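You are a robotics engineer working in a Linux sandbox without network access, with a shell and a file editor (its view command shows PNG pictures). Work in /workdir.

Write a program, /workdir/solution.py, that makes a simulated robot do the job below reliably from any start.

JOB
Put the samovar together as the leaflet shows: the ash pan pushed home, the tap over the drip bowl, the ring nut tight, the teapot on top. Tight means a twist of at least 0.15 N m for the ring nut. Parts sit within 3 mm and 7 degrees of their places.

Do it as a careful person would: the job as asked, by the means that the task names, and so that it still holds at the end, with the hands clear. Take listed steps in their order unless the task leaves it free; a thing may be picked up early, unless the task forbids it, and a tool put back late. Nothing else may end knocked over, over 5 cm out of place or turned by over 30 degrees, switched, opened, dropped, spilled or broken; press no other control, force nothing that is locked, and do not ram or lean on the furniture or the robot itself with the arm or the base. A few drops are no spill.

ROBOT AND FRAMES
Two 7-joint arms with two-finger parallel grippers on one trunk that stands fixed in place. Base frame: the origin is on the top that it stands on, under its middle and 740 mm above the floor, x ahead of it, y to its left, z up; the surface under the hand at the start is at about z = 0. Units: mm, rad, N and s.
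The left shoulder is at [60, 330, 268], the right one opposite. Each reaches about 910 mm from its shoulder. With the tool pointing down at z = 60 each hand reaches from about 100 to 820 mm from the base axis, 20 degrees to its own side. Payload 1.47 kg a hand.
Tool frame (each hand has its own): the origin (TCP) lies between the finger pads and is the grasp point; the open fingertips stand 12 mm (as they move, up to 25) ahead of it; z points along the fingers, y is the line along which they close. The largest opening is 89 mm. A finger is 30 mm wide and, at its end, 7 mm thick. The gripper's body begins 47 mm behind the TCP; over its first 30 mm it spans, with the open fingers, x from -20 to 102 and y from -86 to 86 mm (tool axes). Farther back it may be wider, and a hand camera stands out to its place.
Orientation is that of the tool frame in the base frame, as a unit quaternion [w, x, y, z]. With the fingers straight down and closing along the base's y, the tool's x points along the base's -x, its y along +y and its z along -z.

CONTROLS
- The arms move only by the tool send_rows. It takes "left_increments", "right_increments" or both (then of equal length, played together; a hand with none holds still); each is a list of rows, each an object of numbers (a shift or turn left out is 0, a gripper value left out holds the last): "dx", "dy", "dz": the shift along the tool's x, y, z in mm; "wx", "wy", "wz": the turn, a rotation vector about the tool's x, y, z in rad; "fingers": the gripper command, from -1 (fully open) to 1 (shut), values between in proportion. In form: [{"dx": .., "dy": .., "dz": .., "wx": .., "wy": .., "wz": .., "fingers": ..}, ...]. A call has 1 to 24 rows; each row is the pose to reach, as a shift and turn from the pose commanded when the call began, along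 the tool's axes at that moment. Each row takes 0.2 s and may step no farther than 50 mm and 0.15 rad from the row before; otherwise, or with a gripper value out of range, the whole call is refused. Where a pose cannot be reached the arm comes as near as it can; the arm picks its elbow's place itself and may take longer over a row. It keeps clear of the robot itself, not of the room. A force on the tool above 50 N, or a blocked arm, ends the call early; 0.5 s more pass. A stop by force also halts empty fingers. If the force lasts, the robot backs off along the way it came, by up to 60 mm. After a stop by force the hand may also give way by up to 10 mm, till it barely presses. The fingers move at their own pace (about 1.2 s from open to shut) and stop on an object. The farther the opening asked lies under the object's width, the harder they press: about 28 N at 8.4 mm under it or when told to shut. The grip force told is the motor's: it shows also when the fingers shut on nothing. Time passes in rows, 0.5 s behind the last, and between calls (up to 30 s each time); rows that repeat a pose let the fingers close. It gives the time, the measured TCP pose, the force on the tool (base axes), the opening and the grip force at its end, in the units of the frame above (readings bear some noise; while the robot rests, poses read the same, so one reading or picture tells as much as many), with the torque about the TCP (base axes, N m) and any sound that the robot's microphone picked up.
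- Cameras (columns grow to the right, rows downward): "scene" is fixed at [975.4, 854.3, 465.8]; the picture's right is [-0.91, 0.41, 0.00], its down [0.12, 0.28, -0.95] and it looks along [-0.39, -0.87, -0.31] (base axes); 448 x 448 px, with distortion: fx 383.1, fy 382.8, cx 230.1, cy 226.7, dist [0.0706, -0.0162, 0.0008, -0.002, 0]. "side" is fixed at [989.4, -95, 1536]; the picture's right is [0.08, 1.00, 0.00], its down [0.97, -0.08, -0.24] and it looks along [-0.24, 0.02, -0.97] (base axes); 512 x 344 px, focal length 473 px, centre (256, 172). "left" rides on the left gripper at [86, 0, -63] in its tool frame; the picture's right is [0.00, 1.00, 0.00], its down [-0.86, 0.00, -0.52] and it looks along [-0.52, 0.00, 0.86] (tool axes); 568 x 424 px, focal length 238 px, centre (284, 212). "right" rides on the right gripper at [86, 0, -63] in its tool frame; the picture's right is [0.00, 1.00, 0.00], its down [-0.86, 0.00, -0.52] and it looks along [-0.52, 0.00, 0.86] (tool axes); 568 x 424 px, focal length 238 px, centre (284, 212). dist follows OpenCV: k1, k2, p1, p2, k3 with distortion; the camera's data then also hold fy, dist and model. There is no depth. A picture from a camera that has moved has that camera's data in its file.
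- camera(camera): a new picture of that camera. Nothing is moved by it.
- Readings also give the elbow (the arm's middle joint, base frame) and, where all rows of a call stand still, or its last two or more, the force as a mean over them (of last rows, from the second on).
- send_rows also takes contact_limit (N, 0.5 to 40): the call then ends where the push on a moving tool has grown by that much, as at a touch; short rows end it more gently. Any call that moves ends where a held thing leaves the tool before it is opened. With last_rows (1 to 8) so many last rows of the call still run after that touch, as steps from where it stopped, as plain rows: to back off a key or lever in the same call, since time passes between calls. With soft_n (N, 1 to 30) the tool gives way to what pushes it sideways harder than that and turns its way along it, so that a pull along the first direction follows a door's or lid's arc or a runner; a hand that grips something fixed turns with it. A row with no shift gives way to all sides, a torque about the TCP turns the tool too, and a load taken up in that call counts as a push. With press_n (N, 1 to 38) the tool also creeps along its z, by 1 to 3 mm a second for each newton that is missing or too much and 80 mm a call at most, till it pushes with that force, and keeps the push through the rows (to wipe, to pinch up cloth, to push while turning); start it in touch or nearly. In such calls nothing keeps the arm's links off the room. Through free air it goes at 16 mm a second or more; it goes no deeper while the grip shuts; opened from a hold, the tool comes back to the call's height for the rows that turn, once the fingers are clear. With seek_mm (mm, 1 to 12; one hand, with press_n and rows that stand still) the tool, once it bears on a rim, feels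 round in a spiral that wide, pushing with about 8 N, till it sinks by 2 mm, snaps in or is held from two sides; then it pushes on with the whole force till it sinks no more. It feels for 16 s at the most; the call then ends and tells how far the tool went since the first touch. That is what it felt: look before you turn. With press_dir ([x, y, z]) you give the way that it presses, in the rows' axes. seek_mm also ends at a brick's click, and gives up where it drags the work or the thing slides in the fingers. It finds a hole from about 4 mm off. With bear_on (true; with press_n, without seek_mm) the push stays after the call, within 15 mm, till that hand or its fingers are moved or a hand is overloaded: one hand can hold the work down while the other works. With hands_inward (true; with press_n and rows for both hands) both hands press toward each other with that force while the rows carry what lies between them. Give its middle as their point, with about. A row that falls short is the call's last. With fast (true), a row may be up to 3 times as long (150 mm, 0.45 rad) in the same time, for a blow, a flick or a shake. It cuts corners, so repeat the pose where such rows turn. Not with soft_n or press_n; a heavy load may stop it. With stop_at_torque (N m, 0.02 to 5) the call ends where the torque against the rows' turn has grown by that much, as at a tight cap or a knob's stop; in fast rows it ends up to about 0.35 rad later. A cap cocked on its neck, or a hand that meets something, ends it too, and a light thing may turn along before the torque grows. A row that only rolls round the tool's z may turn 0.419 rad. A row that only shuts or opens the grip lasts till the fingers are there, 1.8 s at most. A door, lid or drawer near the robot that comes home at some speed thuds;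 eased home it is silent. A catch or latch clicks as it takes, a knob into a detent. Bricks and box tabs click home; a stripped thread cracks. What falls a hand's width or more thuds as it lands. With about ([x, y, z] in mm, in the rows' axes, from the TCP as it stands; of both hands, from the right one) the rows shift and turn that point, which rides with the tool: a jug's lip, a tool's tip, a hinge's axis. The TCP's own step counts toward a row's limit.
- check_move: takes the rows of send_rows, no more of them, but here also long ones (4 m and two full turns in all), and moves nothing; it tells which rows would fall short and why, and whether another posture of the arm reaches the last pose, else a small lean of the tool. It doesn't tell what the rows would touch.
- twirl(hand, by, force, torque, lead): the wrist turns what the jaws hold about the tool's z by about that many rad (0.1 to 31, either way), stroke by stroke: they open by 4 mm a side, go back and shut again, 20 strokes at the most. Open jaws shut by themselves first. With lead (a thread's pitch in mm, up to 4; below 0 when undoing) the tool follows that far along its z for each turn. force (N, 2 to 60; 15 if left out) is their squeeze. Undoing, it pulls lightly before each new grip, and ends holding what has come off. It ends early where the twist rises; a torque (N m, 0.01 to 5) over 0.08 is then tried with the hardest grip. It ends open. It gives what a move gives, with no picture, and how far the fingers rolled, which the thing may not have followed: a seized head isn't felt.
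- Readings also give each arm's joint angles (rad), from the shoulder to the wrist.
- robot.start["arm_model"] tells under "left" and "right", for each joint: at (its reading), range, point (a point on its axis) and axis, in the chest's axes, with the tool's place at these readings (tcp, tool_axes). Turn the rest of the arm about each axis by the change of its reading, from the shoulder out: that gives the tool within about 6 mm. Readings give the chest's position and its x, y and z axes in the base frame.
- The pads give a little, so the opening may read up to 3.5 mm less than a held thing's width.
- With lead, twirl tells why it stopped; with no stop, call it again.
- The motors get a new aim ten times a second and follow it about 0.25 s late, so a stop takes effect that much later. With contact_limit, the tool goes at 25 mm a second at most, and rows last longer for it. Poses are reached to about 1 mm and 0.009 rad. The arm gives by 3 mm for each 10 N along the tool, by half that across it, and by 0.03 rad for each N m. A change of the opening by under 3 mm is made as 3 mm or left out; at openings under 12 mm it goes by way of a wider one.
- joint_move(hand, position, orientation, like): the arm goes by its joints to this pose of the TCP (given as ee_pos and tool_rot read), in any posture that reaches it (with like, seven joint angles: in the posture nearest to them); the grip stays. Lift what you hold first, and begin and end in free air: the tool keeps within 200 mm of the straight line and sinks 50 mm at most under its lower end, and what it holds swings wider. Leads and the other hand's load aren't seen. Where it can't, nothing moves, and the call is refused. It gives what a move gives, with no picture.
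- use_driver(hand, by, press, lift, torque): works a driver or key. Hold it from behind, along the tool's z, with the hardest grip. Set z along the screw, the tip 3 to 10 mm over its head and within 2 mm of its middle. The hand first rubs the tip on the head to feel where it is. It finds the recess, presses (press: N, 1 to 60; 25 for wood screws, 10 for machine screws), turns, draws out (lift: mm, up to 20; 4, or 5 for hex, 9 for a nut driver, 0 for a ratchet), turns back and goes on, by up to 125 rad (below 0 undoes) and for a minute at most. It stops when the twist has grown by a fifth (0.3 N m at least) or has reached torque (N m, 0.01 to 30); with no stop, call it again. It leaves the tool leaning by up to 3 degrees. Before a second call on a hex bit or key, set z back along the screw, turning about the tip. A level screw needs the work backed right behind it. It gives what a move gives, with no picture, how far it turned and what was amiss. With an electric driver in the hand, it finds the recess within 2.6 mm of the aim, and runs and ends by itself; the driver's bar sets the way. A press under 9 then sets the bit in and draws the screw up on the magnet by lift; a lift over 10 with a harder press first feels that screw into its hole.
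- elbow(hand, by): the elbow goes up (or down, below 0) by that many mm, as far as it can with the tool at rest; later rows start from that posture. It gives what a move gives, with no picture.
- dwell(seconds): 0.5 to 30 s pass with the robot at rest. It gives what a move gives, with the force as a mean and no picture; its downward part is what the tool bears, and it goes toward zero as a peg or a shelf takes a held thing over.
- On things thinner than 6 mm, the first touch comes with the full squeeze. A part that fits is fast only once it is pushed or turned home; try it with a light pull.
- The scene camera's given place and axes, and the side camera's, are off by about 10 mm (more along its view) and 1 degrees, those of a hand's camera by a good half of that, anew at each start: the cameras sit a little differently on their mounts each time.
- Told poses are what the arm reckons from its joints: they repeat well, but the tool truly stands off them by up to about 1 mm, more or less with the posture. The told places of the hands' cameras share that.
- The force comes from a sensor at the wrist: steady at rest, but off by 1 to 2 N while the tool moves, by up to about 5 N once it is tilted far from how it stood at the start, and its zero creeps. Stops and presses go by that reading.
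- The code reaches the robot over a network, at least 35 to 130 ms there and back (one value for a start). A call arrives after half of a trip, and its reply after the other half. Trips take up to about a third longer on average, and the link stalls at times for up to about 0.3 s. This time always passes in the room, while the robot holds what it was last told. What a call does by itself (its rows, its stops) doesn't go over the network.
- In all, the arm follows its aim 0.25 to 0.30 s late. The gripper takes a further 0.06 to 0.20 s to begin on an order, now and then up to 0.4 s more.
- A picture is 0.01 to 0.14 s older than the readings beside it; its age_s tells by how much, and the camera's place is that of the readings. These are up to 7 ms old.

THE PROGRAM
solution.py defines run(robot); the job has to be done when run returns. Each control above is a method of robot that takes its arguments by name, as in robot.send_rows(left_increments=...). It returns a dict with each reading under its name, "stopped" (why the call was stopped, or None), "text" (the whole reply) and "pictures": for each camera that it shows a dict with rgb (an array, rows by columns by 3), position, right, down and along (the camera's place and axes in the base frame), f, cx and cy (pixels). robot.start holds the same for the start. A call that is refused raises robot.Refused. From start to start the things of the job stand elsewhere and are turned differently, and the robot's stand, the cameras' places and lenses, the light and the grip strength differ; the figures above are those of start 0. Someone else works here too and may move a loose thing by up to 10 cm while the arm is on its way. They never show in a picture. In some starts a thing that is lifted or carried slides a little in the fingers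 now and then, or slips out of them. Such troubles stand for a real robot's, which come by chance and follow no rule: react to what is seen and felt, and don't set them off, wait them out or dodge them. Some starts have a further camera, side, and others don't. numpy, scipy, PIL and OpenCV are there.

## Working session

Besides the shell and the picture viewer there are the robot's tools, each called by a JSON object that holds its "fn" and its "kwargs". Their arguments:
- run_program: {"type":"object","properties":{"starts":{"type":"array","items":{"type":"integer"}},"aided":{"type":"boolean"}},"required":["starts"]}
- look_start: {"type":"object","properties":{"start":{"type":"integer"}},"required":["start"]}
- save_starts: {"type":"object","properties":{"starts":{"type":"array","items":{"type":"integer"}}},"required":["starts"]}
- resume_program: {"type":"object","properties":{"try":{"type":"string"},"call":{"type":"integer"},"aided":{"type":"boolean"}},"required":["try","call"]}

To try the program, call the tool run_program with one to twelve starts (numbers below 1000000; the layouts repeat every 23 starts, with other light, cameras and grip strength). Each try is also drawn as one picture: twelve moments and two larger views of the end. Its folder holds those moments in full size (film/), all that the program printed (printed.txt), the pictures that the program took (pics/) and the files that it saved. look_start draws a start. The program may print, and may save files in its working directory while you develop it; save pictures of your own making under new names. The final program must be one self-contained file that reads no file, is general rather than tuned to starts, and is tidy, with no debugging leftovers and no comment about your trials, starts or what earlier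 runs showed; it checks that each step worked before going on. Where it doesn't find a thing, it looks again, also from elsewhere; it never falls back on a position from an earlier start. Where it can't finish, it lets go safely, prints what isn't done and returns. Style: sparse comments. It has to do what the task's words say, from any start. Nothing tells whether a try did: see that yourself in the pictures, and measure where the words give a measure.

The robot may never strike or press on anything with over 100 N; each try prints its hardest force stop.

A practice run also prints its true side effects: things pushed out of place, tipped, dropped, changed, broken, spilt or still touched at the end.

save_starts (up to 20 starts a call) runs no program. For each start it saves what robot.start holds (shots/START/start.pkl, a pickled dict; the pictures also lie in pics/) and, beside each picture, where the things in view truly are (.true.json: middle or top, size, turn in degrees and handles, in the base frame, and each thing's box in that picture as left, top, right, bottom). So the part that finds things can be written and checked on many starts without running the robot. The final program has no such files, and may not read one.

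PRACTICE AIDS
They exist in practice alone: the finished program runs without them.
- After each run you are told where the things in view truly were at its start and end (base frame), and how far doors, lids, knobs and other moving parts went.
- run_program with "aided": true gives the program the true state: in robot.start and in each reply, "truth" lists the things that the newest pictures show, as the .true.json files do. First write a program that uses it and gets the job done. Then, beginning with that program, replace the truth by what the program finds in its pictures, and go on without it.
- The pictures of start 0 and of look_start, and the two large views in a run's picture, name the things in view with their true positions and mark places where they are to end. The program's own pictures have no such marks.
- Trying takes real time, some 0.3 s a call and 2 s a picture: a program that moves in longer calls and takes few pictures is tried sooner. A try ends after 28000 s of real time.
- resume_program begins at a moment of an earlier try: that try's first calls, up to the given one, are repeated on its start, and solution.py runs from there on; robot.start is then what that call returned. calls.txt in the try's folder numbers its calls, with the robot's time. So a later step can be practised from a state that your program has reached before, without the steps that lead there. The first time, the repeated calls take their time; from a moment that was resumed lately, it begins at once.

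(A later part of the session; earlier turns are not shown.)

{"fn": "run_program", "kwargs": {"starts": [9024,9025,9026,9027,9028,9029,9030,9031]}}

```text
start 9024: the program ran to its end; ended at 917 s after 474 calls; force stops 0; side effects: none; picture: runs/033_start9024/film.png
truly, at the start (base frame, mm): samovar base middle [593.0, -125.0, 140.0], turned 90.0 degrees; ash pan middle [595.0, 37.0, 29.0], turned 90.0 degrees; drip bowl middle [420.0, -110.0, 28.0], turned 97.0 degrees; sealing ring middle [655.0, -412.0, 16.0], turned -13.0 degrees; samovar tank middle [513.0, -340.0, 71.0], turned 90.0 degrees; tap key middle [677.0, -281.0, 38.0], turned -115.0 degrees; tank lid middle [463.0, 237.0, 27.0], turned 112.0 degrees; samovar crown middle [545.0, -535.0, 32.0], turned 89.0 degrees; small teapot middle [498.0, 54.0, 45.0], turned -94.0 degrees; tea infuser middle [693.0, 293.0, 35.0], turned -23.0 degrees; teapot lid middle [744.0, 127.0, 34.0], turned 17.0 degrees; ring nut middle [691.0, -542.0, 21.0], turned 12.0 degrees; turkish delight box middle [286.0, 160.0, 11.0], turned -174.0 degrees; samovar leaflet middle [234.0, -371.0, 133.0], turned 89.0 degrees; samovar board middle [580.0, -125.0, 14.0], turned 90.0 degrees; dried mint box middle [280.0, 260.0, 9.0], turned 175.0 degrees
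truly, at the end (base frame, mm): samovar base middle [592.0, -125.0, 140.0], turned 90.0 degrees; ash pan middle [551.0, -105.0, 37.0], turned 90.0 degrees; drip bowl middle [655.0, -124.0, 36.0], turned 1.0 degrees; sealing ring middle [550.0, -125.0, 96.0], turned 42.0 degrees; samovar tank middle [573.0, -124.0, 159.0], turned 90.0 degrees; tap key middle [650.0, -124.0, 149.0], turned -90.0 degrees; tank lid middle [550.0, -124.0, 227.0], turned 90.0 degrees; samovar crown middle [551.0, -124.0, 272.0], turned 120.0 degrees; small teapot middle [551.0, -122.0, 317.0], turned 91.0 degrees; tea infuser middle [551.0, -124.0, 337.0], turned 7.0 degrees; teapot lid middle [551.0, -124.0, 375.0], turned 3.0 degrees; ring nut middle [550.0, -125.0, 243.0], turned 54.0 degrees
truly, parts that move: big cooker oven dial turns from 0 (shut) to 260 (open) degrees: 0 at the start, 0 to 0 on the way, 0 at the end

start 9025: the program ran to its end; ended at 1075 s after 501 calls; force stops 0; side effects: none; picture: runs/033_start9025/film.png
truly, at the start (base frame, mm): samovar base middle [593.0, -175.0, 140.0], turned 90.0 degrees; ash pan middle [595.0, -13.0, 29.0], turned 90.0 degrees; drip bowl middle [426.0, -165.0, 28.0], turned 49.0 degrees; sealing ring middle [750.0, -156.0, 14.0], turned -126.0 degrees; samovar tank middle [566.0, -391.0, 71.0], turned -13.0 degrees; tap key middle [720.0, -394.0, 38.0], turned -97.0 degrees; tank lid middle [433.0, 238.0, 23.0], turned 21.0 degrees; samovar crown middle [522.0, -632.0, 20.0], turned 133.0 degrees; small teapot middle [438.0, 29.0, 45.0], turned -4.0 degrees; tea infuser middle [725.0, 126.0, 35.0], turned 72.0 degrees; teapot lid middle [606.0, 130.0, 34.0], turned -166.0 degrees; ring nut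 middle [699.0, -578.0, 21.0], turned 134.0 degrees; turkish delight box middle [286.0, 110.0, 11.0], turned -174.0 degrees; dried mint box middle [280.0, 210.0, 9.0], turned 175.0 degrees; samovar board middle [580.0, -175.0, 14.0], turned 90.0 degrees; samovar leaflet middle [312.0, -492.0, 81.0], turned 82.0 degrees
truly, at the end (base frame, mm): samovar base middle [593.0, -175.0, 140.0], turned 90.0 degrees; ash pan middle [551.0, -155.0, 37.0], turned 90.0 degrees; drip bowl middle [655.0, -175.0, 36.0], turned -16.0 degrees; sealing ring middle [551.0, -174.0, 96.0], turned -146.0 degrees; samovar tank middle [573.0, -175.0, 159.0], turned 90.0 degrees; tap key middle [651.0, -174.0, 149.0], turned -93.0 degrees; tank lid middle [550.0, -174.0, 227.0], turned 90.0 degrees; samovar crown middle [551.0, -174.0, 272.0], turned 149.0 degrees; small teapot middle [550.0, -173.0, 317.0], turned 90.0 degrees; tea infuser middle [550.0, -174.0, 337.0], turned 58.0 degrees; teapot lid middle [551.0, -173.0, 375.0], turned 164.0 degrees; ring nut middle [550.0, -175.0, 243.0], turned -176.0 degrees; samovar leaflet middle [312.0, -492.0, 81.0], turned 82.0 degrees

start 9026: the program ran to its end; ended at 564 s after 290 calls; force stops 0; side effects: none; picture: runs/033_start9026/film.png
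truly, at the start (base frame, mm): samovar base middle [543.0, -175.0, 140.0], turned 90.0 degrees; ash pan middle [558.0, -33.0, 29.0], turned -180.0 degrees; drip bowl middle [677.0, -6.0, 28.0], turned -124.0 degrees; sealing ring middle [701.0, -172.0, 14.0], turned -57.0 degrees; samovar tank middle [463.0, -390.0, 71.0], turned 90.0 degrees; tap key middle [621.0, -585.0, 38.0], turned -6.0 degrees; tank lid middle [385.0, 222.0, 25.0], turned -157.0 degrees; samovar crown middle [523.0, -639.0, 20.0], turned -114.0 degrees; small teapot middle [414.0, -7.0, 45.0], turned -179.0 degrees; tea infuser middle [671.0, 106.0, 35.0], turned 134.0 degrees; teapot lid middle [554.0, 123.0, 34.0], turned 153.0 degrees; ring nut middle [682.0, -413.0, 21.0], turned 43.0 degrees; turkish delight box middle [236.0, 110.0, 11.0], turned -174.0 degrees; dried mint box middle [230.0, 210.0, 9.0], turned 175.0 degrees; fruit leather pack middle [105.0, 130.0, 9.0], turned 172.0 degrees; samovar board middle [530.0, -175.0, 14.0], turned 90.0 degrees
truly, at the end (base frame, mm): samovar base middle [543.0, -175.0, 140.0], turned 90.0 degrees; ash pan middle [501.0, -155.0, 37.0], turned 90.0 degrees; drip bowl middle [604.0, -174.0, 36.0], turned 146.0 degrees; sealing ring middle [501.0, -176.0, 96.0], turned -60.0 degrees; samovar tank middle [522.0, -174.0, 159.0], turned 91.0 degrees; tap key middle [621.0, -585.0, 38.0], turned -6.0 degrees; tank lid middle [385.0, 222.0, 25.0], turned -157.0 degrees; samovar crown middle [523.0, -639.0, 20.0], turned -114.0 degrees; small teapot middle [406.0, 16.0, 45.0], turned 90.0 degrees; tea infuser middle [671.0, 106.0, 35.0], turned 134.0 degrees; teapot lid middle [554.0, 123.0, 34.0], turned 153.0 degrees; ring nut middle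 [682.0, -413.0, 21.0], turned 43.0 degrees; samovar leaflet middle [260.0, -435.0, 133.0], turned 90.0 degrees
truly, parts that move: big cooker oven dial turns from 0 (shut) to 260 (open) degrees: 0 at the start, 0 to 0 on the way, 0 at the end
Stopped: the tap key has moved. Not done: tap key, tank lid, ring nut, crown, teapot, infuser, teapot lid.

start 9027: the program ran to its end; ended at 955 s after 489 calls; force stops 0; side effects: none; picture: runs/033_start9027/film.png
truly, at the start (base frame, mm): samovar base middle [543.0, -175.0, 140.0], turned 90.0 degrees; ash pan middle [545.0, -13.0, 29.0], turned 90.0 degrees; drip bowl middle [665.0, 186.0, 28.0], turned 130.0 degrees; sealing ring middle [703.0, -153.0, 14.0], turned -127.0 degrees; samovar tank middle [463.0, -390.0, 71.0], turned 90.0 degrees; tap key middle [584.0, -395.0, 38.0], turned 103.0 degrees; tank lid middle [385.0, 180.0, 27.0], turned 167.0 degrees; samovar crown middle [521.0, -620.0, 28.0], turned -106.0 degrees; small teapot middle [404.0, -17.0, 45.0], turned -22.0 degrees; tea infuser middle [556.0, 233.0, 35.0], turned -98.0 degrees; teapot lid middle [679.0, 60.0, 34.0], turned -76.0 degrees; ring nut middle [604.0, -501.0, 21.0], turned -155.0 degrees; turkish delight box middle [236.0, 110.0, 11.0], turned -174.0 degrees; dried mint box middle [230.0, 210.0, 9.0], turned 175.0 degrees; samovar board middle [530.0, -175.0, 14.0], turned 90.0 degrees; fruit leather pack middle [105.0, 130.0, 9.0], turned 172.0 degrees
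truly, at the end (base frame, mm): samovar base middle [543.0, -175.0, 140.0], turned 90.0 degrees; ash pan middle [500.0, -155.0, 37.0], turned 90.0 degrees; drip bowl middle [605.0, -174.0, 36.0], turned 146.0 degrees; sealing ring middle [500.0, -174.0, 96.0], turned -157.0 degrees; samovar tank middle [522.0, -175.0, 159.0], turned 90.0 degrees; tap key middle [599.0, -176.0, 149.0], turned 90.0 degrees; tank lid middle [500.0, -175.0, 227.0], turned 89.0 degrees; samovar crown middle [501.0, -176.0, 272.0], turned -6.0 degrees; small teapot middle [500.0, -173.0, 317.0], turned 89.0 degrees; tea infuser middle [500.0, -175.0, 337.0], turned -159.0 degrees; teapot lid middle [500.0, -176.0, 375.0], turned -151.0 degrees; ring nut middle [500.0, -175.0, 243.0], turned -109.0 degrees; samovar leaflet middle [234.0, -416.0, 133.0], turned 92.0 degrees
truly, parts that move: big cooker oven dial turns from 0 (shut) to 260 (open) degrees: 0 at the start, 0 to 0 on the way, 0 at the end

start 9028: the program ran to its end; ended at 923 s after 457 calls; force stops 0; side effects: none; picture: runs/033_start9028/film.png
truly, at the start (base frame, mm): samovar base middle [542.0, -125.0, 140.0], turned 90.0 degrees; ash pan middle [545.0, 36.0, 29.0], turned 90.0 degrees; drip bowl middle [685.0, -39.0, 28.0], turned -176.0 degrees; sealing ring middle [629.0, -536.0, 16.0], turned 147.0 degrees; samovar tank middle [463.0, -340.0, 71.0], turned 90.0 degrees; tap key middle [678.0, -141.0, 38.0], turned -6.0 degrees; tank lid middle [400.0, 257.0, 27.0], turned -132.0 degrees; samovar crown middle [530.0, -551.0, 32.0], turned 83.0 degrees; small teapot middle [384.0, 91.0, 45.0], turned 176.0 degrees; tea infuser middle [603.0, 190.0, 35.0], turned 138.0 degrees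; teapot lid middle [668.0, 290.0, 34.0], turned -149.0 degrees; ring nut middle [677.0, -296.0, 21.0], turned 6.0 degrees; turkish delight box middle [236.0, 160.0, 11.0], turned -174.0 degrees; samovar leaflet middle [236.0, -348.0, 133.0], turned 85.0 degrees; dried mint box middle [230.0, 260.0, 9.0], turned 175.0 degrees; samovar board middle [530.0, -125.0, 14.0], turned 90.0 degrees
truly, at the end (base frame, mm): samovar base middle [542.0, -125.0, 140.0], turned 90.0 degrees; ash pan middle [500.0, -106.0, 37.0], turned 90.0 degrees; drip bowl middle [604.0, -124.0, 36.0], turned 110.0 degrees; sealing ring middle [499.0, -126.0, 96.0], turned -165.0 degrees; samovar tank middle [522.0, -125.0, 159.0], turned 90.0 degrees; tap key middle [599.0, -125.0, 149.0], turned -91.0 degrees; tank lid middle [500.0, -125.0, 227.0], turned -89.0 degrees; samovar crown middle [501.0, -125.0, 272.0], turned 138.0 degrees; small teapot middle [501.0, -123.0, 317.0], turned 90.0 degrees; tea infuser middle [500.0, -124.0, 337.0], turned 92.0 degrees; teapot lid middle [501.0, -124.0, 375.0], turned 106.0 degrees; ring nut middle [500.0, -125.0, 243.0], turned -5.0 degrees
truly, parts that move: big cooker oven dial turns from 0 (shut) to 260 (open) degrees: 0 at the start, 0 to 0 on the way, 0 at the end

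start 9029: the program ran to its end; ended at 877 s after 464 calls; force stops 0; side effects: none; picture: runs/033_start9029/film.png
truly, at the start (base frame, mm): samovar base middle [593.0, -175.0, 140.0], turned 90.0 degrees; ash pan middle [595.0, -13.0, 29.0], turned 90.0 degrees; drip bowl middle [742.0, -196.0, 28.0], turned 88.0 degrees; sealing ring middle [723.0, -309.0, 16.0], turned 21.0 degrees; samovar tank middle [513.0, -390.0, 71.0], turned 90.0 degrees; tap key middle [632.0, -393.0, 38.0], turned -118.0 degrees; tank lid middle [465.0, 177.0, 27.0], turned 81.0 degrees; samovar crown middle [499.0, -604.0, 32.0], turned -19.0 degrees; small teapot middle [422.0, -92.0, 45.0], turned 102.0 degrees; tea infuser middle [655.0, 99.0, 35.0], turned 94.0 degrees; teapot lid middle [692.0, 215.0, 34.0], turned 178.0 degrees; ring nut middle [694.0, -534.0, 21.0], turned 152.0 degrees; samovar leaflet middle [266.0, -423.0, 133.0], turned 96.0 degrees; turkish delight box middle [286.0, 110.0, 11.0], turned -174.0 degrees; dried mint box middle [280.0, 210.0, 9.0], turned 175.0 degrees; samovar board middle [580.0, -175.0, 14.0], turned 90.0 degrees
truly, at the end (base frame, mm): samovar base middle [593.0, -175.0, 140.0], turned 90.0 degrees; ash pan middle [552.0, -155.0, 37.0], turned 90.0 degrees; drip bowl middle [654.0, -175.0, 36.0], turned 178.0 degrees; sealing ring middle [550.0, -175.0, 96.0], turned 22.0 degrees; samovar tank middle [572.0, -174.0, 159.0], turned 90.0 degrees; tap key middle [650.0, -174.0, 149.0], turned -89.0 degrees; tank lid middle [550.0, -175.0, 227.0], turned 90.0 degrees; samovar crown middle [551.0, -175.0, 272.0], turned 28.0 degrees; small teapot middle [550.0, -173.0, 317.0], turned 90.0 degrees;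 tea infuser middle [549.0, -175.0, 337.0], turned 79.0 degrees; teapot lid middle [550.0, -174.0, 375.0], turned 43.0 degrees; ring nut middle [550.0, -175.0, 243.0], turned -161.0 degrees; samovar leaflet middle [266.0, -423.0, 133.0], turned 96.0 degrees

start 9030: the program ran to its end; ended at 1007 s after 496 calls; force stops 0; side effects: none; picture: runs/033_start9030/film.png
truly, at the start (base frame, mm): samovar base middle [503.0, -83.0, 140.0], turned -82.0 degrees; ash pan middle [584.0, 79.0, 29.0], turned 12.0 degrees; drip bowl middle [707.0, 101.0, 24.0], turned 31.0 degrees; sealing ring middle [670.0, -239.0, 16.0], turned 161.0 degrees; samovar tank middle [463.0, -290.0, 71.0], turned 90.0 degrees; tap key middle [652.0, -322.0, 38.0], turned 149.0 degrees; tank lid middle [403.0, 273.0, 27.0], turned -11.0 degrees; samovar crown middle [530.0, -526.0, 26.0], turned 74.0 degrees; small teapot middle [414.0, 124.0, 45.0], turned 178.0 degrees; tea infuser middle [580.0, 205.0, 35.0], turned 90.0 degrees; teapot lid middle [643.0, 283.0, 34.0], turned -143.0 degrees; ring nut middle [690.0, -453.0, 21.0], turned 104.0 degrees; samovar leaflet middle [234.0, -317.0, 133.0], turned 90.0 degrees; turkish delight box middle [236.0, 210.0, 11.0], turned -174.0 degrees; samovar board middle [530.0, -75.0, 14.0], turned 90.0 degrees; dried mint box middle [230.0, 310.0, 9.0], turned 175.0 degrees
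truly, at the end (base frame, mm): samovar base middle [503.0, -83.0, 140.0], turned -82.0 degrees; ash pan middle [548.0, -96.0, 37.0], turned -82.0 degrees; drip bowl middle [442.0, -90.0, 36.0], turned 36.0 degrees; sealing ring middle [545.0, -77.0, 96.0], turned 152.0 degrees; samovar tank middle [522.0, -80.0, 159.0], turned -82.0 degrees; tap key middle [445.0, -91.0, 149.0], turned 94.0 degrees; tank lid middle [545.0, -76.0, 227.0], turned -83.0 degrees; samovar crown middle [545.0, -77.0, 272.0], turned -172.0 degrees; small teapot middle [546.0, -77.0, 317.0], turned -83.0 degrees; tea infuser middle [544.0, -75.0, 337.0], turned 38.0 degrees; teapot lid middle [545.0, -75.0, 375.0], turned -107.0 degrees; ring nut middle [545.0, -77.0, 243.0], turned 157.0 degrees
truly, parts that move: big cooker oven dial turns from 0 (shut) to 260 (open) degrees: 0 at the start, 0 to 0 on the way, 0 at the end

start 9031: the program ran to its end; ended at 896 s after 450 calls; force stops 0; side effects: none; picture: runs/033_start9031/film.png
truly, at the start (base frame, mm): samovar base middle [549.0, -171.0, 140.0], turned 90.0 degrees; ash pan middle [587.0, 20.0, 29.0], turned 16.0 degrees; drip bowl middle [688.0, 69.0, 28.0], turned -86.0 degrees; sealing ring middle [623.0, -298.0, 16.0], turned -63.0 degrees; samovar tank middle [469.0, -386.0, 71.0], turned 90.0 degrees; tap key middle [656.0, -418.0, 38.0], turned -136.0 degrees; tank lid middle [444.0, 230.0, 27.0], turned -133.0 degrees; samovar crown middle [528.0, -556.0, 32.0], turned 90.0 degrees; small teapot middle [425.0, -12.0, 45.0], turned 178.0 degrees; tea infuser middle [587.0, 170.0, 35.0], turned 85.0 degrees; teapot lid middle [693.0, 186.0, 34.0], turned 102.0 degrees; ring nut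 middle [682.0, -572.0, 21.0], turned 122.0 degrees; samovar board middle [536.0, -171.0, 14.0], turned 90.0 degrees; samovar leaflet middle [231.0, -420.0, 133.0], turned 86.0 degrees; turkish delight box middle [236.0, 110.0, 11.0], turned -174.0 degrees; dried mint box middle [230.0, 210.0, 9.0], turned 175.0 degrees
truly, at the end (base frame, mm): samovar base middle [549.0, -171.0, 140.0], turned 90.0 degrees; ash pan middle [505.0, -151.0, 37.0], turned 90.0 degrees; drip bowl middle [611.0, -170.0, 36.0], turned 21.0 degrees; sealing ring middle [506.0, -171.0, 96.0], turned -16.0 degrees; samovar tank middle [529.0, -170.0, 159.0], turned 92.0 degrees; tap key middle [607.0, -167.0, 149.0], turned -87.0 degrees; tank lid middle [506.0, -170.0, 227.0], turned 91.0 degrees; samovar crown middle [507.0, -170.0, 272.0], turned 134.0 degrees; small teapot middle [507.0, -168.0, 317.0], turned 91.0 degrees; tea infuser middle [507.0, -170.0, 337.0], turned 60.0 degrees; teapot lid middle [507.0, -171.0, 375.0], turned 134.0 degrees; ring nut middle [506.0, -171.0, 243.0], turned 170.0 degrees; samovar leaflet middle [231.0, -420.0, 133.0], turned 86.0 degrees
truly, parts that move: big cooker oven dial turns from 0 (shut) to 260 (open) degrees: 0 at the start, 0 to 0 on the way, 0 at the end
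```

```bash
cd /workdir; ls runs/033_start9026 runs/033_start9026/pics | head -120; tail -70 runs/033_start9026/calls.txt | cut -c1-220
```

```text
runs/033_start9026:
calls.txt
film
film.png
pics
printed.txt
solution.py

runs/033_start9026/pics:
000_left.json
000_left.png
000_right.json
000_right.png
000_scene.json
000_scene.png
000_side.json
000_side.png
006_left.json
006_left.png
008_left.json
008_left.png
011_left.json
011_left.png
014_left.json
014_left.png
016_left.json
016_left.png
020_left.json
020_left.png
023_left.json
023_left.png
026_left.json
026_left.png
027_right.json
027_right.png
031_right.json
031_right.png
034_right.json
034_right.png
036_right.json
036_right.png
038_right.json
038_right.png
042_right.json
042_right.png
046_right.json
046_right.png
048_right.json
048_right.png
052_left.json
052_left.png
055_left.json
055_left.png
058_left.json
058_left.png
066_left.json
066_left.png
069_left.json
069_left.png
077_left.json
077_left.png
080_left.json
080_left.png
083_left.json
083_left.png
086_left.json
086_left.png
091_left.json
091_left.png
098_left.json
098_left.png
103_left.json
103_left.png
105_left.json
105_left.png
115_left.json
115_left.png
118_left.json
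118_left.png
122_right.json
122_right.png
124_right.json
124_right.png
129_right.json
129_right.png
136_right.json
136_right.png
140_right.json
140_right.png
142_right.json
142_right.png
150_right.json
150_right.png
153_right.json
153_right.png
155_right.json
155_right.png
158_right.json
158_right.png
173_right.json
173_right.png
177_right.json
177_right.png
179_right.json
179_right.png
182_right.json
182_right.png
187_right.json
187_right.png
193_right.json
193_right.png
198_right.json
198_right.png
200_right.json
200_right.png
210_right.json
210_right.png
214_right.json
214_right.png
218_right.json
221 425.5 s joint_move
222 427.1 s send_rows
223 427.2 s camera
224 431.3 s joint_move
225 431.4 s camera
226 433.9 s joint_move
227 435.9 s joint_move
228 436.1 s camera
229 440.4 s joint_move
230 442.3 s joint_move
231 443.4 s send_rows
232 443.5 s camera
233 447.4 s joint_move
234 447.6 s camera
235 449.7 s joint_move
236 451.4 s joint_move
237 451.6 s camera
238 455.2 s joint_move
239 457.8 s joint_move
240 458.9 s send_rows
241 459.0 s camera
242 462.6 s send_rows
243 464.7 s send_rows
244 467.5 s joint_move
245 467.7 s camera
246 469.5 s joint_move
247 469.7 s camera
248 473.9 s joint_move
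249 474.0 s camera
250 475.7 s joint_move
251 475.8 s camera
252 477.9 s joint_move
253 478.0 s camera
254 481.0 s joint_move
255 481.1 s camera
256 482.5 s joint_move
257 482.7 s camera
258 484.8 s joint_move
259 484.9 s camera
260 485.4 s camera
261 487.6 s joint_move
262 489.3 s joint_move
263 489.4 s camera
264 493.8 s joint_move
265 493.9 s camera
266 495.6 s joint_move
267 495.7 s camera
268 498.0 s joint_move
269 498.1 s camera
270 501.8 s joint_move
271 501.9 s camera
272 503.5 s joint_move
273 503.7 s camera
274 505.8 s joint_move
275 506.0 s camera
276 537.7 s joint_move
277 537.9 s camera
278 541.7 s joint_move
279 541.9 s camera
280 546.6 s joint_move
281 548.7 s send_rows
282 548.8 s camera
283 552.6 s joint_move
284 552.8 s camera
285 555.5 s joint_move
286 555.6 s camera
287 559.3 s joint_move
288 560.4 s send_rows
289 560.5 s camera
290 563.8 s joint_move
```

View /workdir/runs/033_start9026/film.png

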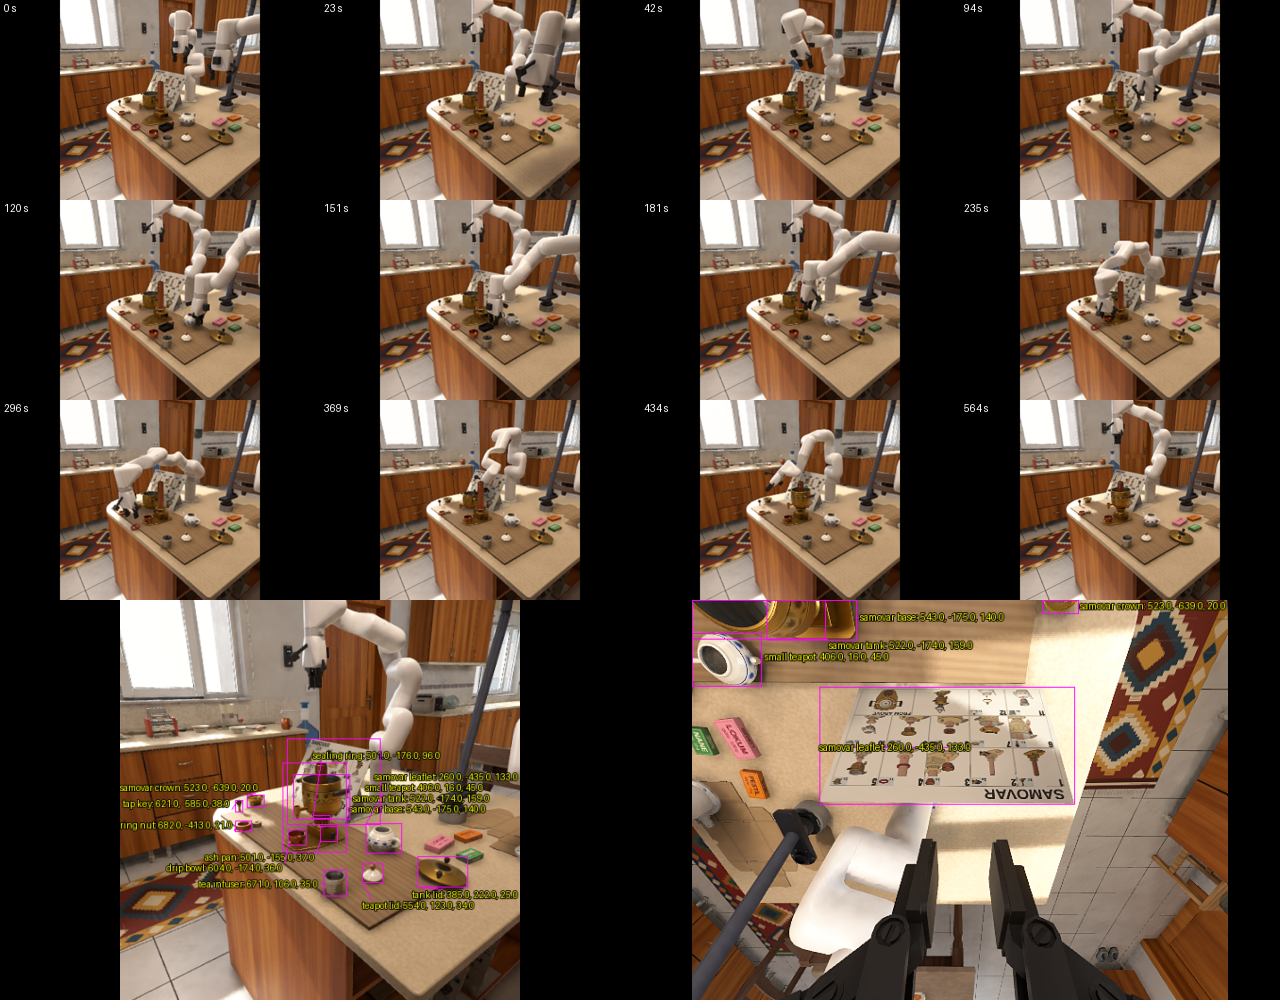

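```bash
cd /workdir; ls runs/033_start9026/pics | grep png | tail -34 | tr '\n' ' '; python3 - <<'EOF'
from PIL import Image, ImageDraw
import glob
fs=sorted(glob.glob('/workdir/runs/033_start9026/pics/*_right.png'))
fs=[f for f in fs if int(f.split('/')[-1][:3]) in (214,218,223,225,228,232)]
W=Image.new('RGB',(568*3,424*2))
for i,f in enumerate(fs):
    im=Image.open(f).convert('RGB'); ImageDraw.Draw(im).text((5,5),f.split('/')[-1],fill=(255,0,0)); W.paste(im,(568*(i%3),424*(i//3)))
W.save('/workdir/v/m1.png')
EOF
cat src/d_see.py
```

```text
237_right.png 247_right.png 250_right.png 252_right.png 255_right.png 259_right.png 261_right.png 265_right.png 269_right.png 271_right.png 274_right.png 279_right.png 283_left.png 285_left.png 287_left.png 289_left.png 291_left.png 293_left.png 296_left.png 298_left.png 299_right.png 302_right.png 304_right.png 306_right.png 308_right.png 310_right.png 312_right.png 314_right.png 317_right.png 319_right.png 322_right.png 324_right.png 326_right.png 329_right.png 

# ---------------------------------------------------------------- pictures

# usual tones and their scatter
COLOURS = {'dark': [(.27, .27, 3.95), (.14, .2, .35)], 'black': [(.18, .14, 3.5), (.14, .16, .45)],
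           'brass': [(.3, .8, 4.7), (.17, .25, .8)], 'copper': [(.62, .48, 4.55), (.2, .22, .8)],
           'china': [(.08, .11, 5.25), (.1, .11, .45)], 'steel': [(.08, .12, 4.9), (.1, .11, .8)],
           'rubber': [(.82, .28, 4.7), (.25, .16, .6)], 'wood': [(.25, .33, 4.8), (.12, .12, .45)]}


def blur(image, sigma):
    return cv2.GaussianBlur(image, (0, 0), sigma)


def sample(image, u):
    flat = u.reshape(-1, 2).astype(np.float32)
    grid = np.resize(flat, (len(flat) // 1024 + 1, 1024, 2))
    found = cv2.remap(image, grid, None, cv2.INTER_LINEAR).reshape((-1,) + image.shape[2:])
    return found[:len(flat)].reshape(u.shape[:-1] + image.shape[2:])


def across(u, ahead):
    return unit(ahead - u)[..., ::-1] * [1, -1]


def edge_tensor(rgb, mask):
    grey = rgb.mean(2)
    mixed = np.dstack([grey, blur(rgb @ np.float32([[1, 0], [-1, .8], [0, -.8]]), .7)])
    scale = (mask / (8 * blur(grey, 3) + 240))[..., None]
    gx, gy = cv2.Sobel(mixed, -1, 1, 0) * scale, cv2.Sobel(mixed, -1, 0, 1) * scale
    return np.dstack([(gx * gx).sum(2), (gx * gy).sum(2), (gy * gy).sum(2)])


def contrast(J, n):
    """How much more the picture changes along n than across it."""
    along = J[..., 0] * n[..., 0] ** 2 + 2 * J[..., 1] * n[..., 0] * n[..., 1] + J[..., 2] * n[..., 1] ** 2
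    return np.maximum(np.sqrt(abs(along)) - 1.5 * np.sqrt(abs(J[..., 0] + J[..., 2] - along)), 0)


def edginess(change):
    return change ** 2 / (change ** 2 + .025 ** 2)


def tones(rgb):
    """Log ratios of red to green and green to blue, and log brightness."""
    c = np.log(rgb + 8)
    return np.stack([c[..., 0] - c[..., 1], c[..., 1] - c[..., 2], c.mean(-1)], -1)


def likeness(tone, material):
    usual, scatter = np.float32(COLOURS[material])
    return np.exp(-.5 * (((tone - usual) / scatter) ** 2).sum(-1))


class View:
    """A picture with its camera's pose; `cover` lists corner points of what blocks its sight."""

    def __init__(self, picture, pose, cover=()):
        self.eye, self.back = pose[:3, 3], inv(pose)
        self.focal, self.middle = picture['f'], np.array([picture['cx'], picture['cy']]) - .5
        self.rgb, rgb = picture['rgb'], blur(picture['rgb'].astype(np.float32), .6)
        self.open = np.zeros(rgb.shape[:2], np.uint8)
        self.open[3:-3, 3:-3] = 255
        for corners in cover:
            cv2.fillConvexPoly(self.open, cv2.convexHull(self.project(corners).round().astype(np.int32)), 0)
        self.open = cv2.erode(self.open, np.ones((5, 5)))
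        self.tensor, self.load = edge_tensor(rgb, self.open > 0), []

    def colours(self, p):
        return sample(blur(self.rgb.astype(np.float32), .6), self.project(p))

    def project(self, p):
        c = apply(self.back, p)
        return c[..., :2] / np.maximum(c[..., 2:], 1) * self.focal + self.middle

    def features(self):
        """Sight lines to distinctive spots, in the camera's axes, and what these look like."""
        spots, looks = cv2.SIFT_create(900, contrastThreshold=.015).detectAndCompute(self.rgb[..., 1], self.open)
        u = (np.reshape([spot.pt for spot in spots], (-1, 2)) - self.middle) / self.focal
        return unit(np.c_[u, np.ones(len(u))]), looks

    def shows(self, p):
        return (sample(self.open, self.project(p)) == 255) & (apply(self.back, p)[..., 2] > 10)

    def edges(self, p, tangent, blurred):
        """For model edge points: image normals, offsets to the picture's edges and how sure these are."""
        u = self.project(p)
        n = across(u, self.project(p + .1 * tangent))
        steps = int(5 * blurred) + 4
        offset = np.arange(-steps, steps + 1) * .5
        e = contrast(sample(self.tensor, u[:, None] + offset[:, None] * n[:, None]), n[:, None])
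        before, here, after = e[:, :-2], e[:, 1:-1], e[:, 2:]
        offset = offset[1:-1] + .25 * ((after - before) / np.maximum(2 * here - before - after, 1e-6)).clip(-1, 1)
        pull = ((here > before) & (here >= after)) * edginess(here) * np.exp(-.5 * (offset / blurred) ** 2)
        share = pull ** 2 / ((pull ** 2).sum(1, keepdims=True) + 1e-9)
        return n, (share * offset).sum(1), pull.max(1)

    def outline(self, shape, T, others=()):
        step = np.clip(3 * norm(apply(T, shape.centre) - self.eye) / self.focal, 1.5, 6)
        p, tangent, weight = shape.outline(apply(inv(T), self.eye), step)
        p, tangent = apply(T, p), tangent @ T[:3, :3].T
        seen = self.shows(p)
        for other, pose in [*others, *self.load]:
            back = inv(pose)
            seen[seen] = ~other.hides(apply(back, p[seen] + .6 * unit(self.eye - p[seen])), apply(back, self.eye))
        return p[seen], tangent[seen], weight[seen]


def fit(bodies, views, others, give, blurs=(3, 2, 1.3, .8), focus=None):
    """The rigid motion, expected within `give`, that lays (shape, pose) pairs on the edges seen; and the match."""
    pivot = apply(bodies[0][1], bodies[0][0].centre) if focus is None else focus
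    M, stiff, match = np.eye(4), 1 / np.square(give), 0
    for blurred in blurs:
        moved, back = [(shape, M @ T) for shape, T in bodies], inv(M)
        outlines = [[np.concatenate(a) for a in zip(*(view.outline(*body, others + moved[:k] + moved[k + 1:])
                                                      for k, body in enumerate(moved)))] for view in views]
        for _ in range(4):
            centre, since = apply(M, pivot), M @ back
            H, b, found, total = np.diag(stiff), -stiff * np.r_[centre - pivot, turn_of(M[:3, :3])], 0, 5
            for view, (p, tangent, weight) in zip(views, outlines):
                if len(p):
                    p = apply(since, p)
                    if focus is not None:
                        weight = weight * 2 / (1 + (norm(p - centre, axis=1) / 35) ** 2)
                    n, offset, sure = view.edges(p, tangent @ since[:3, :3].T, blurred)
                    c = apply(view.back, p)
                    g = np.c_[n, -(n * c[:, :2]).sum(1) / c[:, 2]] * view.focal / c[:, 2:] @ view.back[:3, :3]
                    J = np.c_[g, np.cross(p - centre, g)]
                    w = weight * sure / (2 * blurred ** 2 + 2)
                    H, b = H + J.T * w @ J, b + J.T @ (w * offset)
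                    found, total = found + weight @ sure, total + weight.sum()
            step = 1.3 * np.linalg.solve(H, b)
            M, match = frame(centre + step[:3], turn(step[3:])) @ frame(-centre) @ M, found / total
    return M, match
```

View /workdir/v/m1.png

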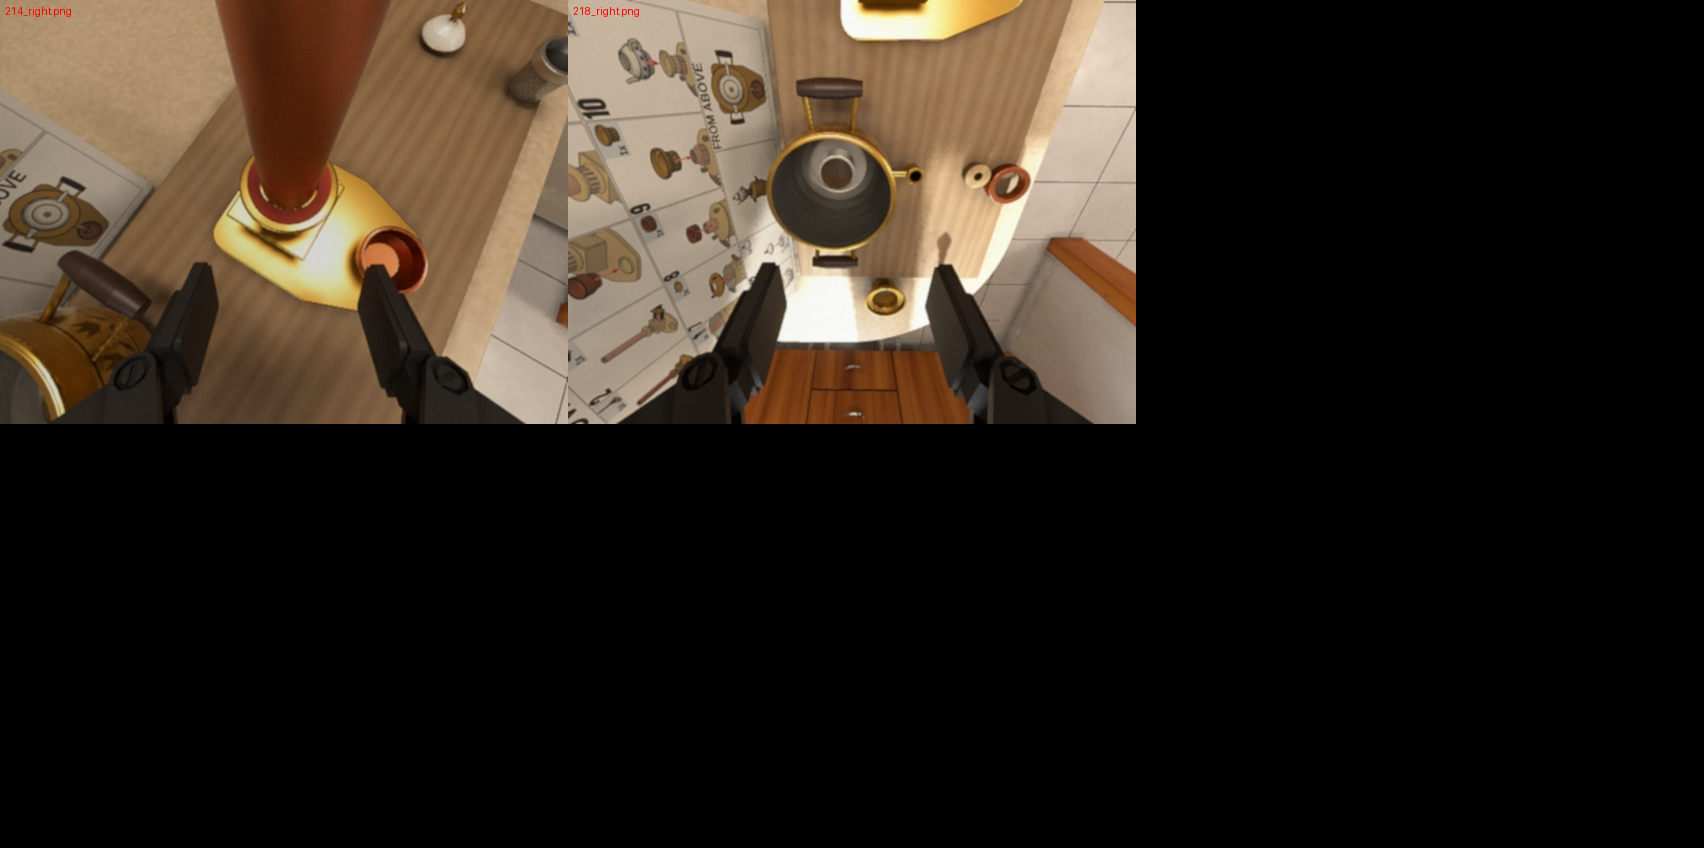

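```bash
cd /workdir; python3 - <<'EOF'
from PIL import Image, ImageDraw
import glob
fs=sorted(glob.glob('/workdir/runs/033_start9026/pics/*_right.png'))
fs=[f for f in fs if int(f.split('/')[-1][:3]) in (250,252,255,259,261,265,322,324,329)]
W=Image.new('RGB',(568*3,424*3))
for i,f in enumerate(fs):
    im=Image.open(f).convert('RGB'); ImageDraw.Draw(im).text((5,5),f.split('/')[-1],fill=(255,0,0)); W.paste(im,(568*(i%3),424*(i//3)))
W.save('/workdir/v/m1.png')
EOF
cat runs/033_start9026/pics/255_right.json; grep -n "tap key" -B3 -A22 src/c_parts.py | sed -n 1,90p
```

```text
{"position": [565.0, -553.2, 194.8], "right": [-0.5005, -0.8657, 0.0001], "down": [-0.8405, 0.4858, -0.24], "along": [0.2077, -0.1201, -0.9708], "f": 237.5, "cx": 284.0, "cy": 212.0, "age_s": 0.045}185-    edgewise = [frame(R=about_y(-np.pi / 2)) @ G for low in (-4, -2)
186-                for G in pinches((41, 0, low), 7, 23.6, (0, 180), PITCHES[1:-1])]
187-    leaning = frame((0, 0, 43), about_y(.11)) @ pinches((0, 0, 0), 8, 6, (90, -90), PITCHES[2:-2])
188:    return Part('tap key', Shape(
189-        brass=[Lathe([(0, 0), (5, 0), (5.5, 24), (7.5, 24), (7.5, 27), (0, 27)])],
190-        dark=[Prism(head + [(-y, z) for y, z in head[::-1]], -3, 3, SIDEWAYS)]),
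191-        turns=2, on=tank, at=(100.3, 0, 23), entry=(0, 0, 24), drop=6, push=(3, 3.5), short=4, exposed=True,
192-        play=(0, -15, 15, -30, 30, -45, 45), width=6, grips=pinches((0, 0, 39), 11, 6, [90], PITCHES),
193-        plain=.35, lying=([23.6, 6], edgewise, ROUND, [0]), fin=(leaning, 6, 18))
194-
195-
196-def make_teapot(crown):
197-    body = [(0, 0), (30.8, 0), (30.8, 2), (39.3, 14), (46.5, 31), (43, 46), (34.5, 57), (27.3, 64), (27.3, 66),
198-            (24, 66), (23.5, 62), (38, 48), (43, 31), (38, 17), (26, 5.5), (0, 5.5)]
199-    loop = [(0, 40, 50.5), (0, 65, 52), (0, 72, 38), (0, 65, 27), (0, 42, 22)]
200-    grips = [G for pitch in PITCHES
201-             for G in pinches((0, 66 + (pitch / 22) ** 2, 22 - abs(pitch) / 5.5), 30, 9, (90, -90), [pitch])]
202-    return Part('teapot', Shape(china=[
203-        Lathe(body), rod((0, -42, 25), (0, -60, 40), 7, 5.5), rod((0, -60, 40), (0, -72, 61.5), 5.5, 4),
204-        *(rod(a, b, 4.5) for a, b in zip(loop, loop[1:]))]),
205-        turns=1, on=crown, at=(0, 0, 32.5), entry=(0, 0, 7.5), width=9, gape=20, drop=1, short=4, leeway=1.8,
206-        stacked=True, aim=(-.3, -1, 0), grips=grips)
207-
208-
209-def make_parts():
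210-    """The base and the loose parts in the leaflet's order."""
```

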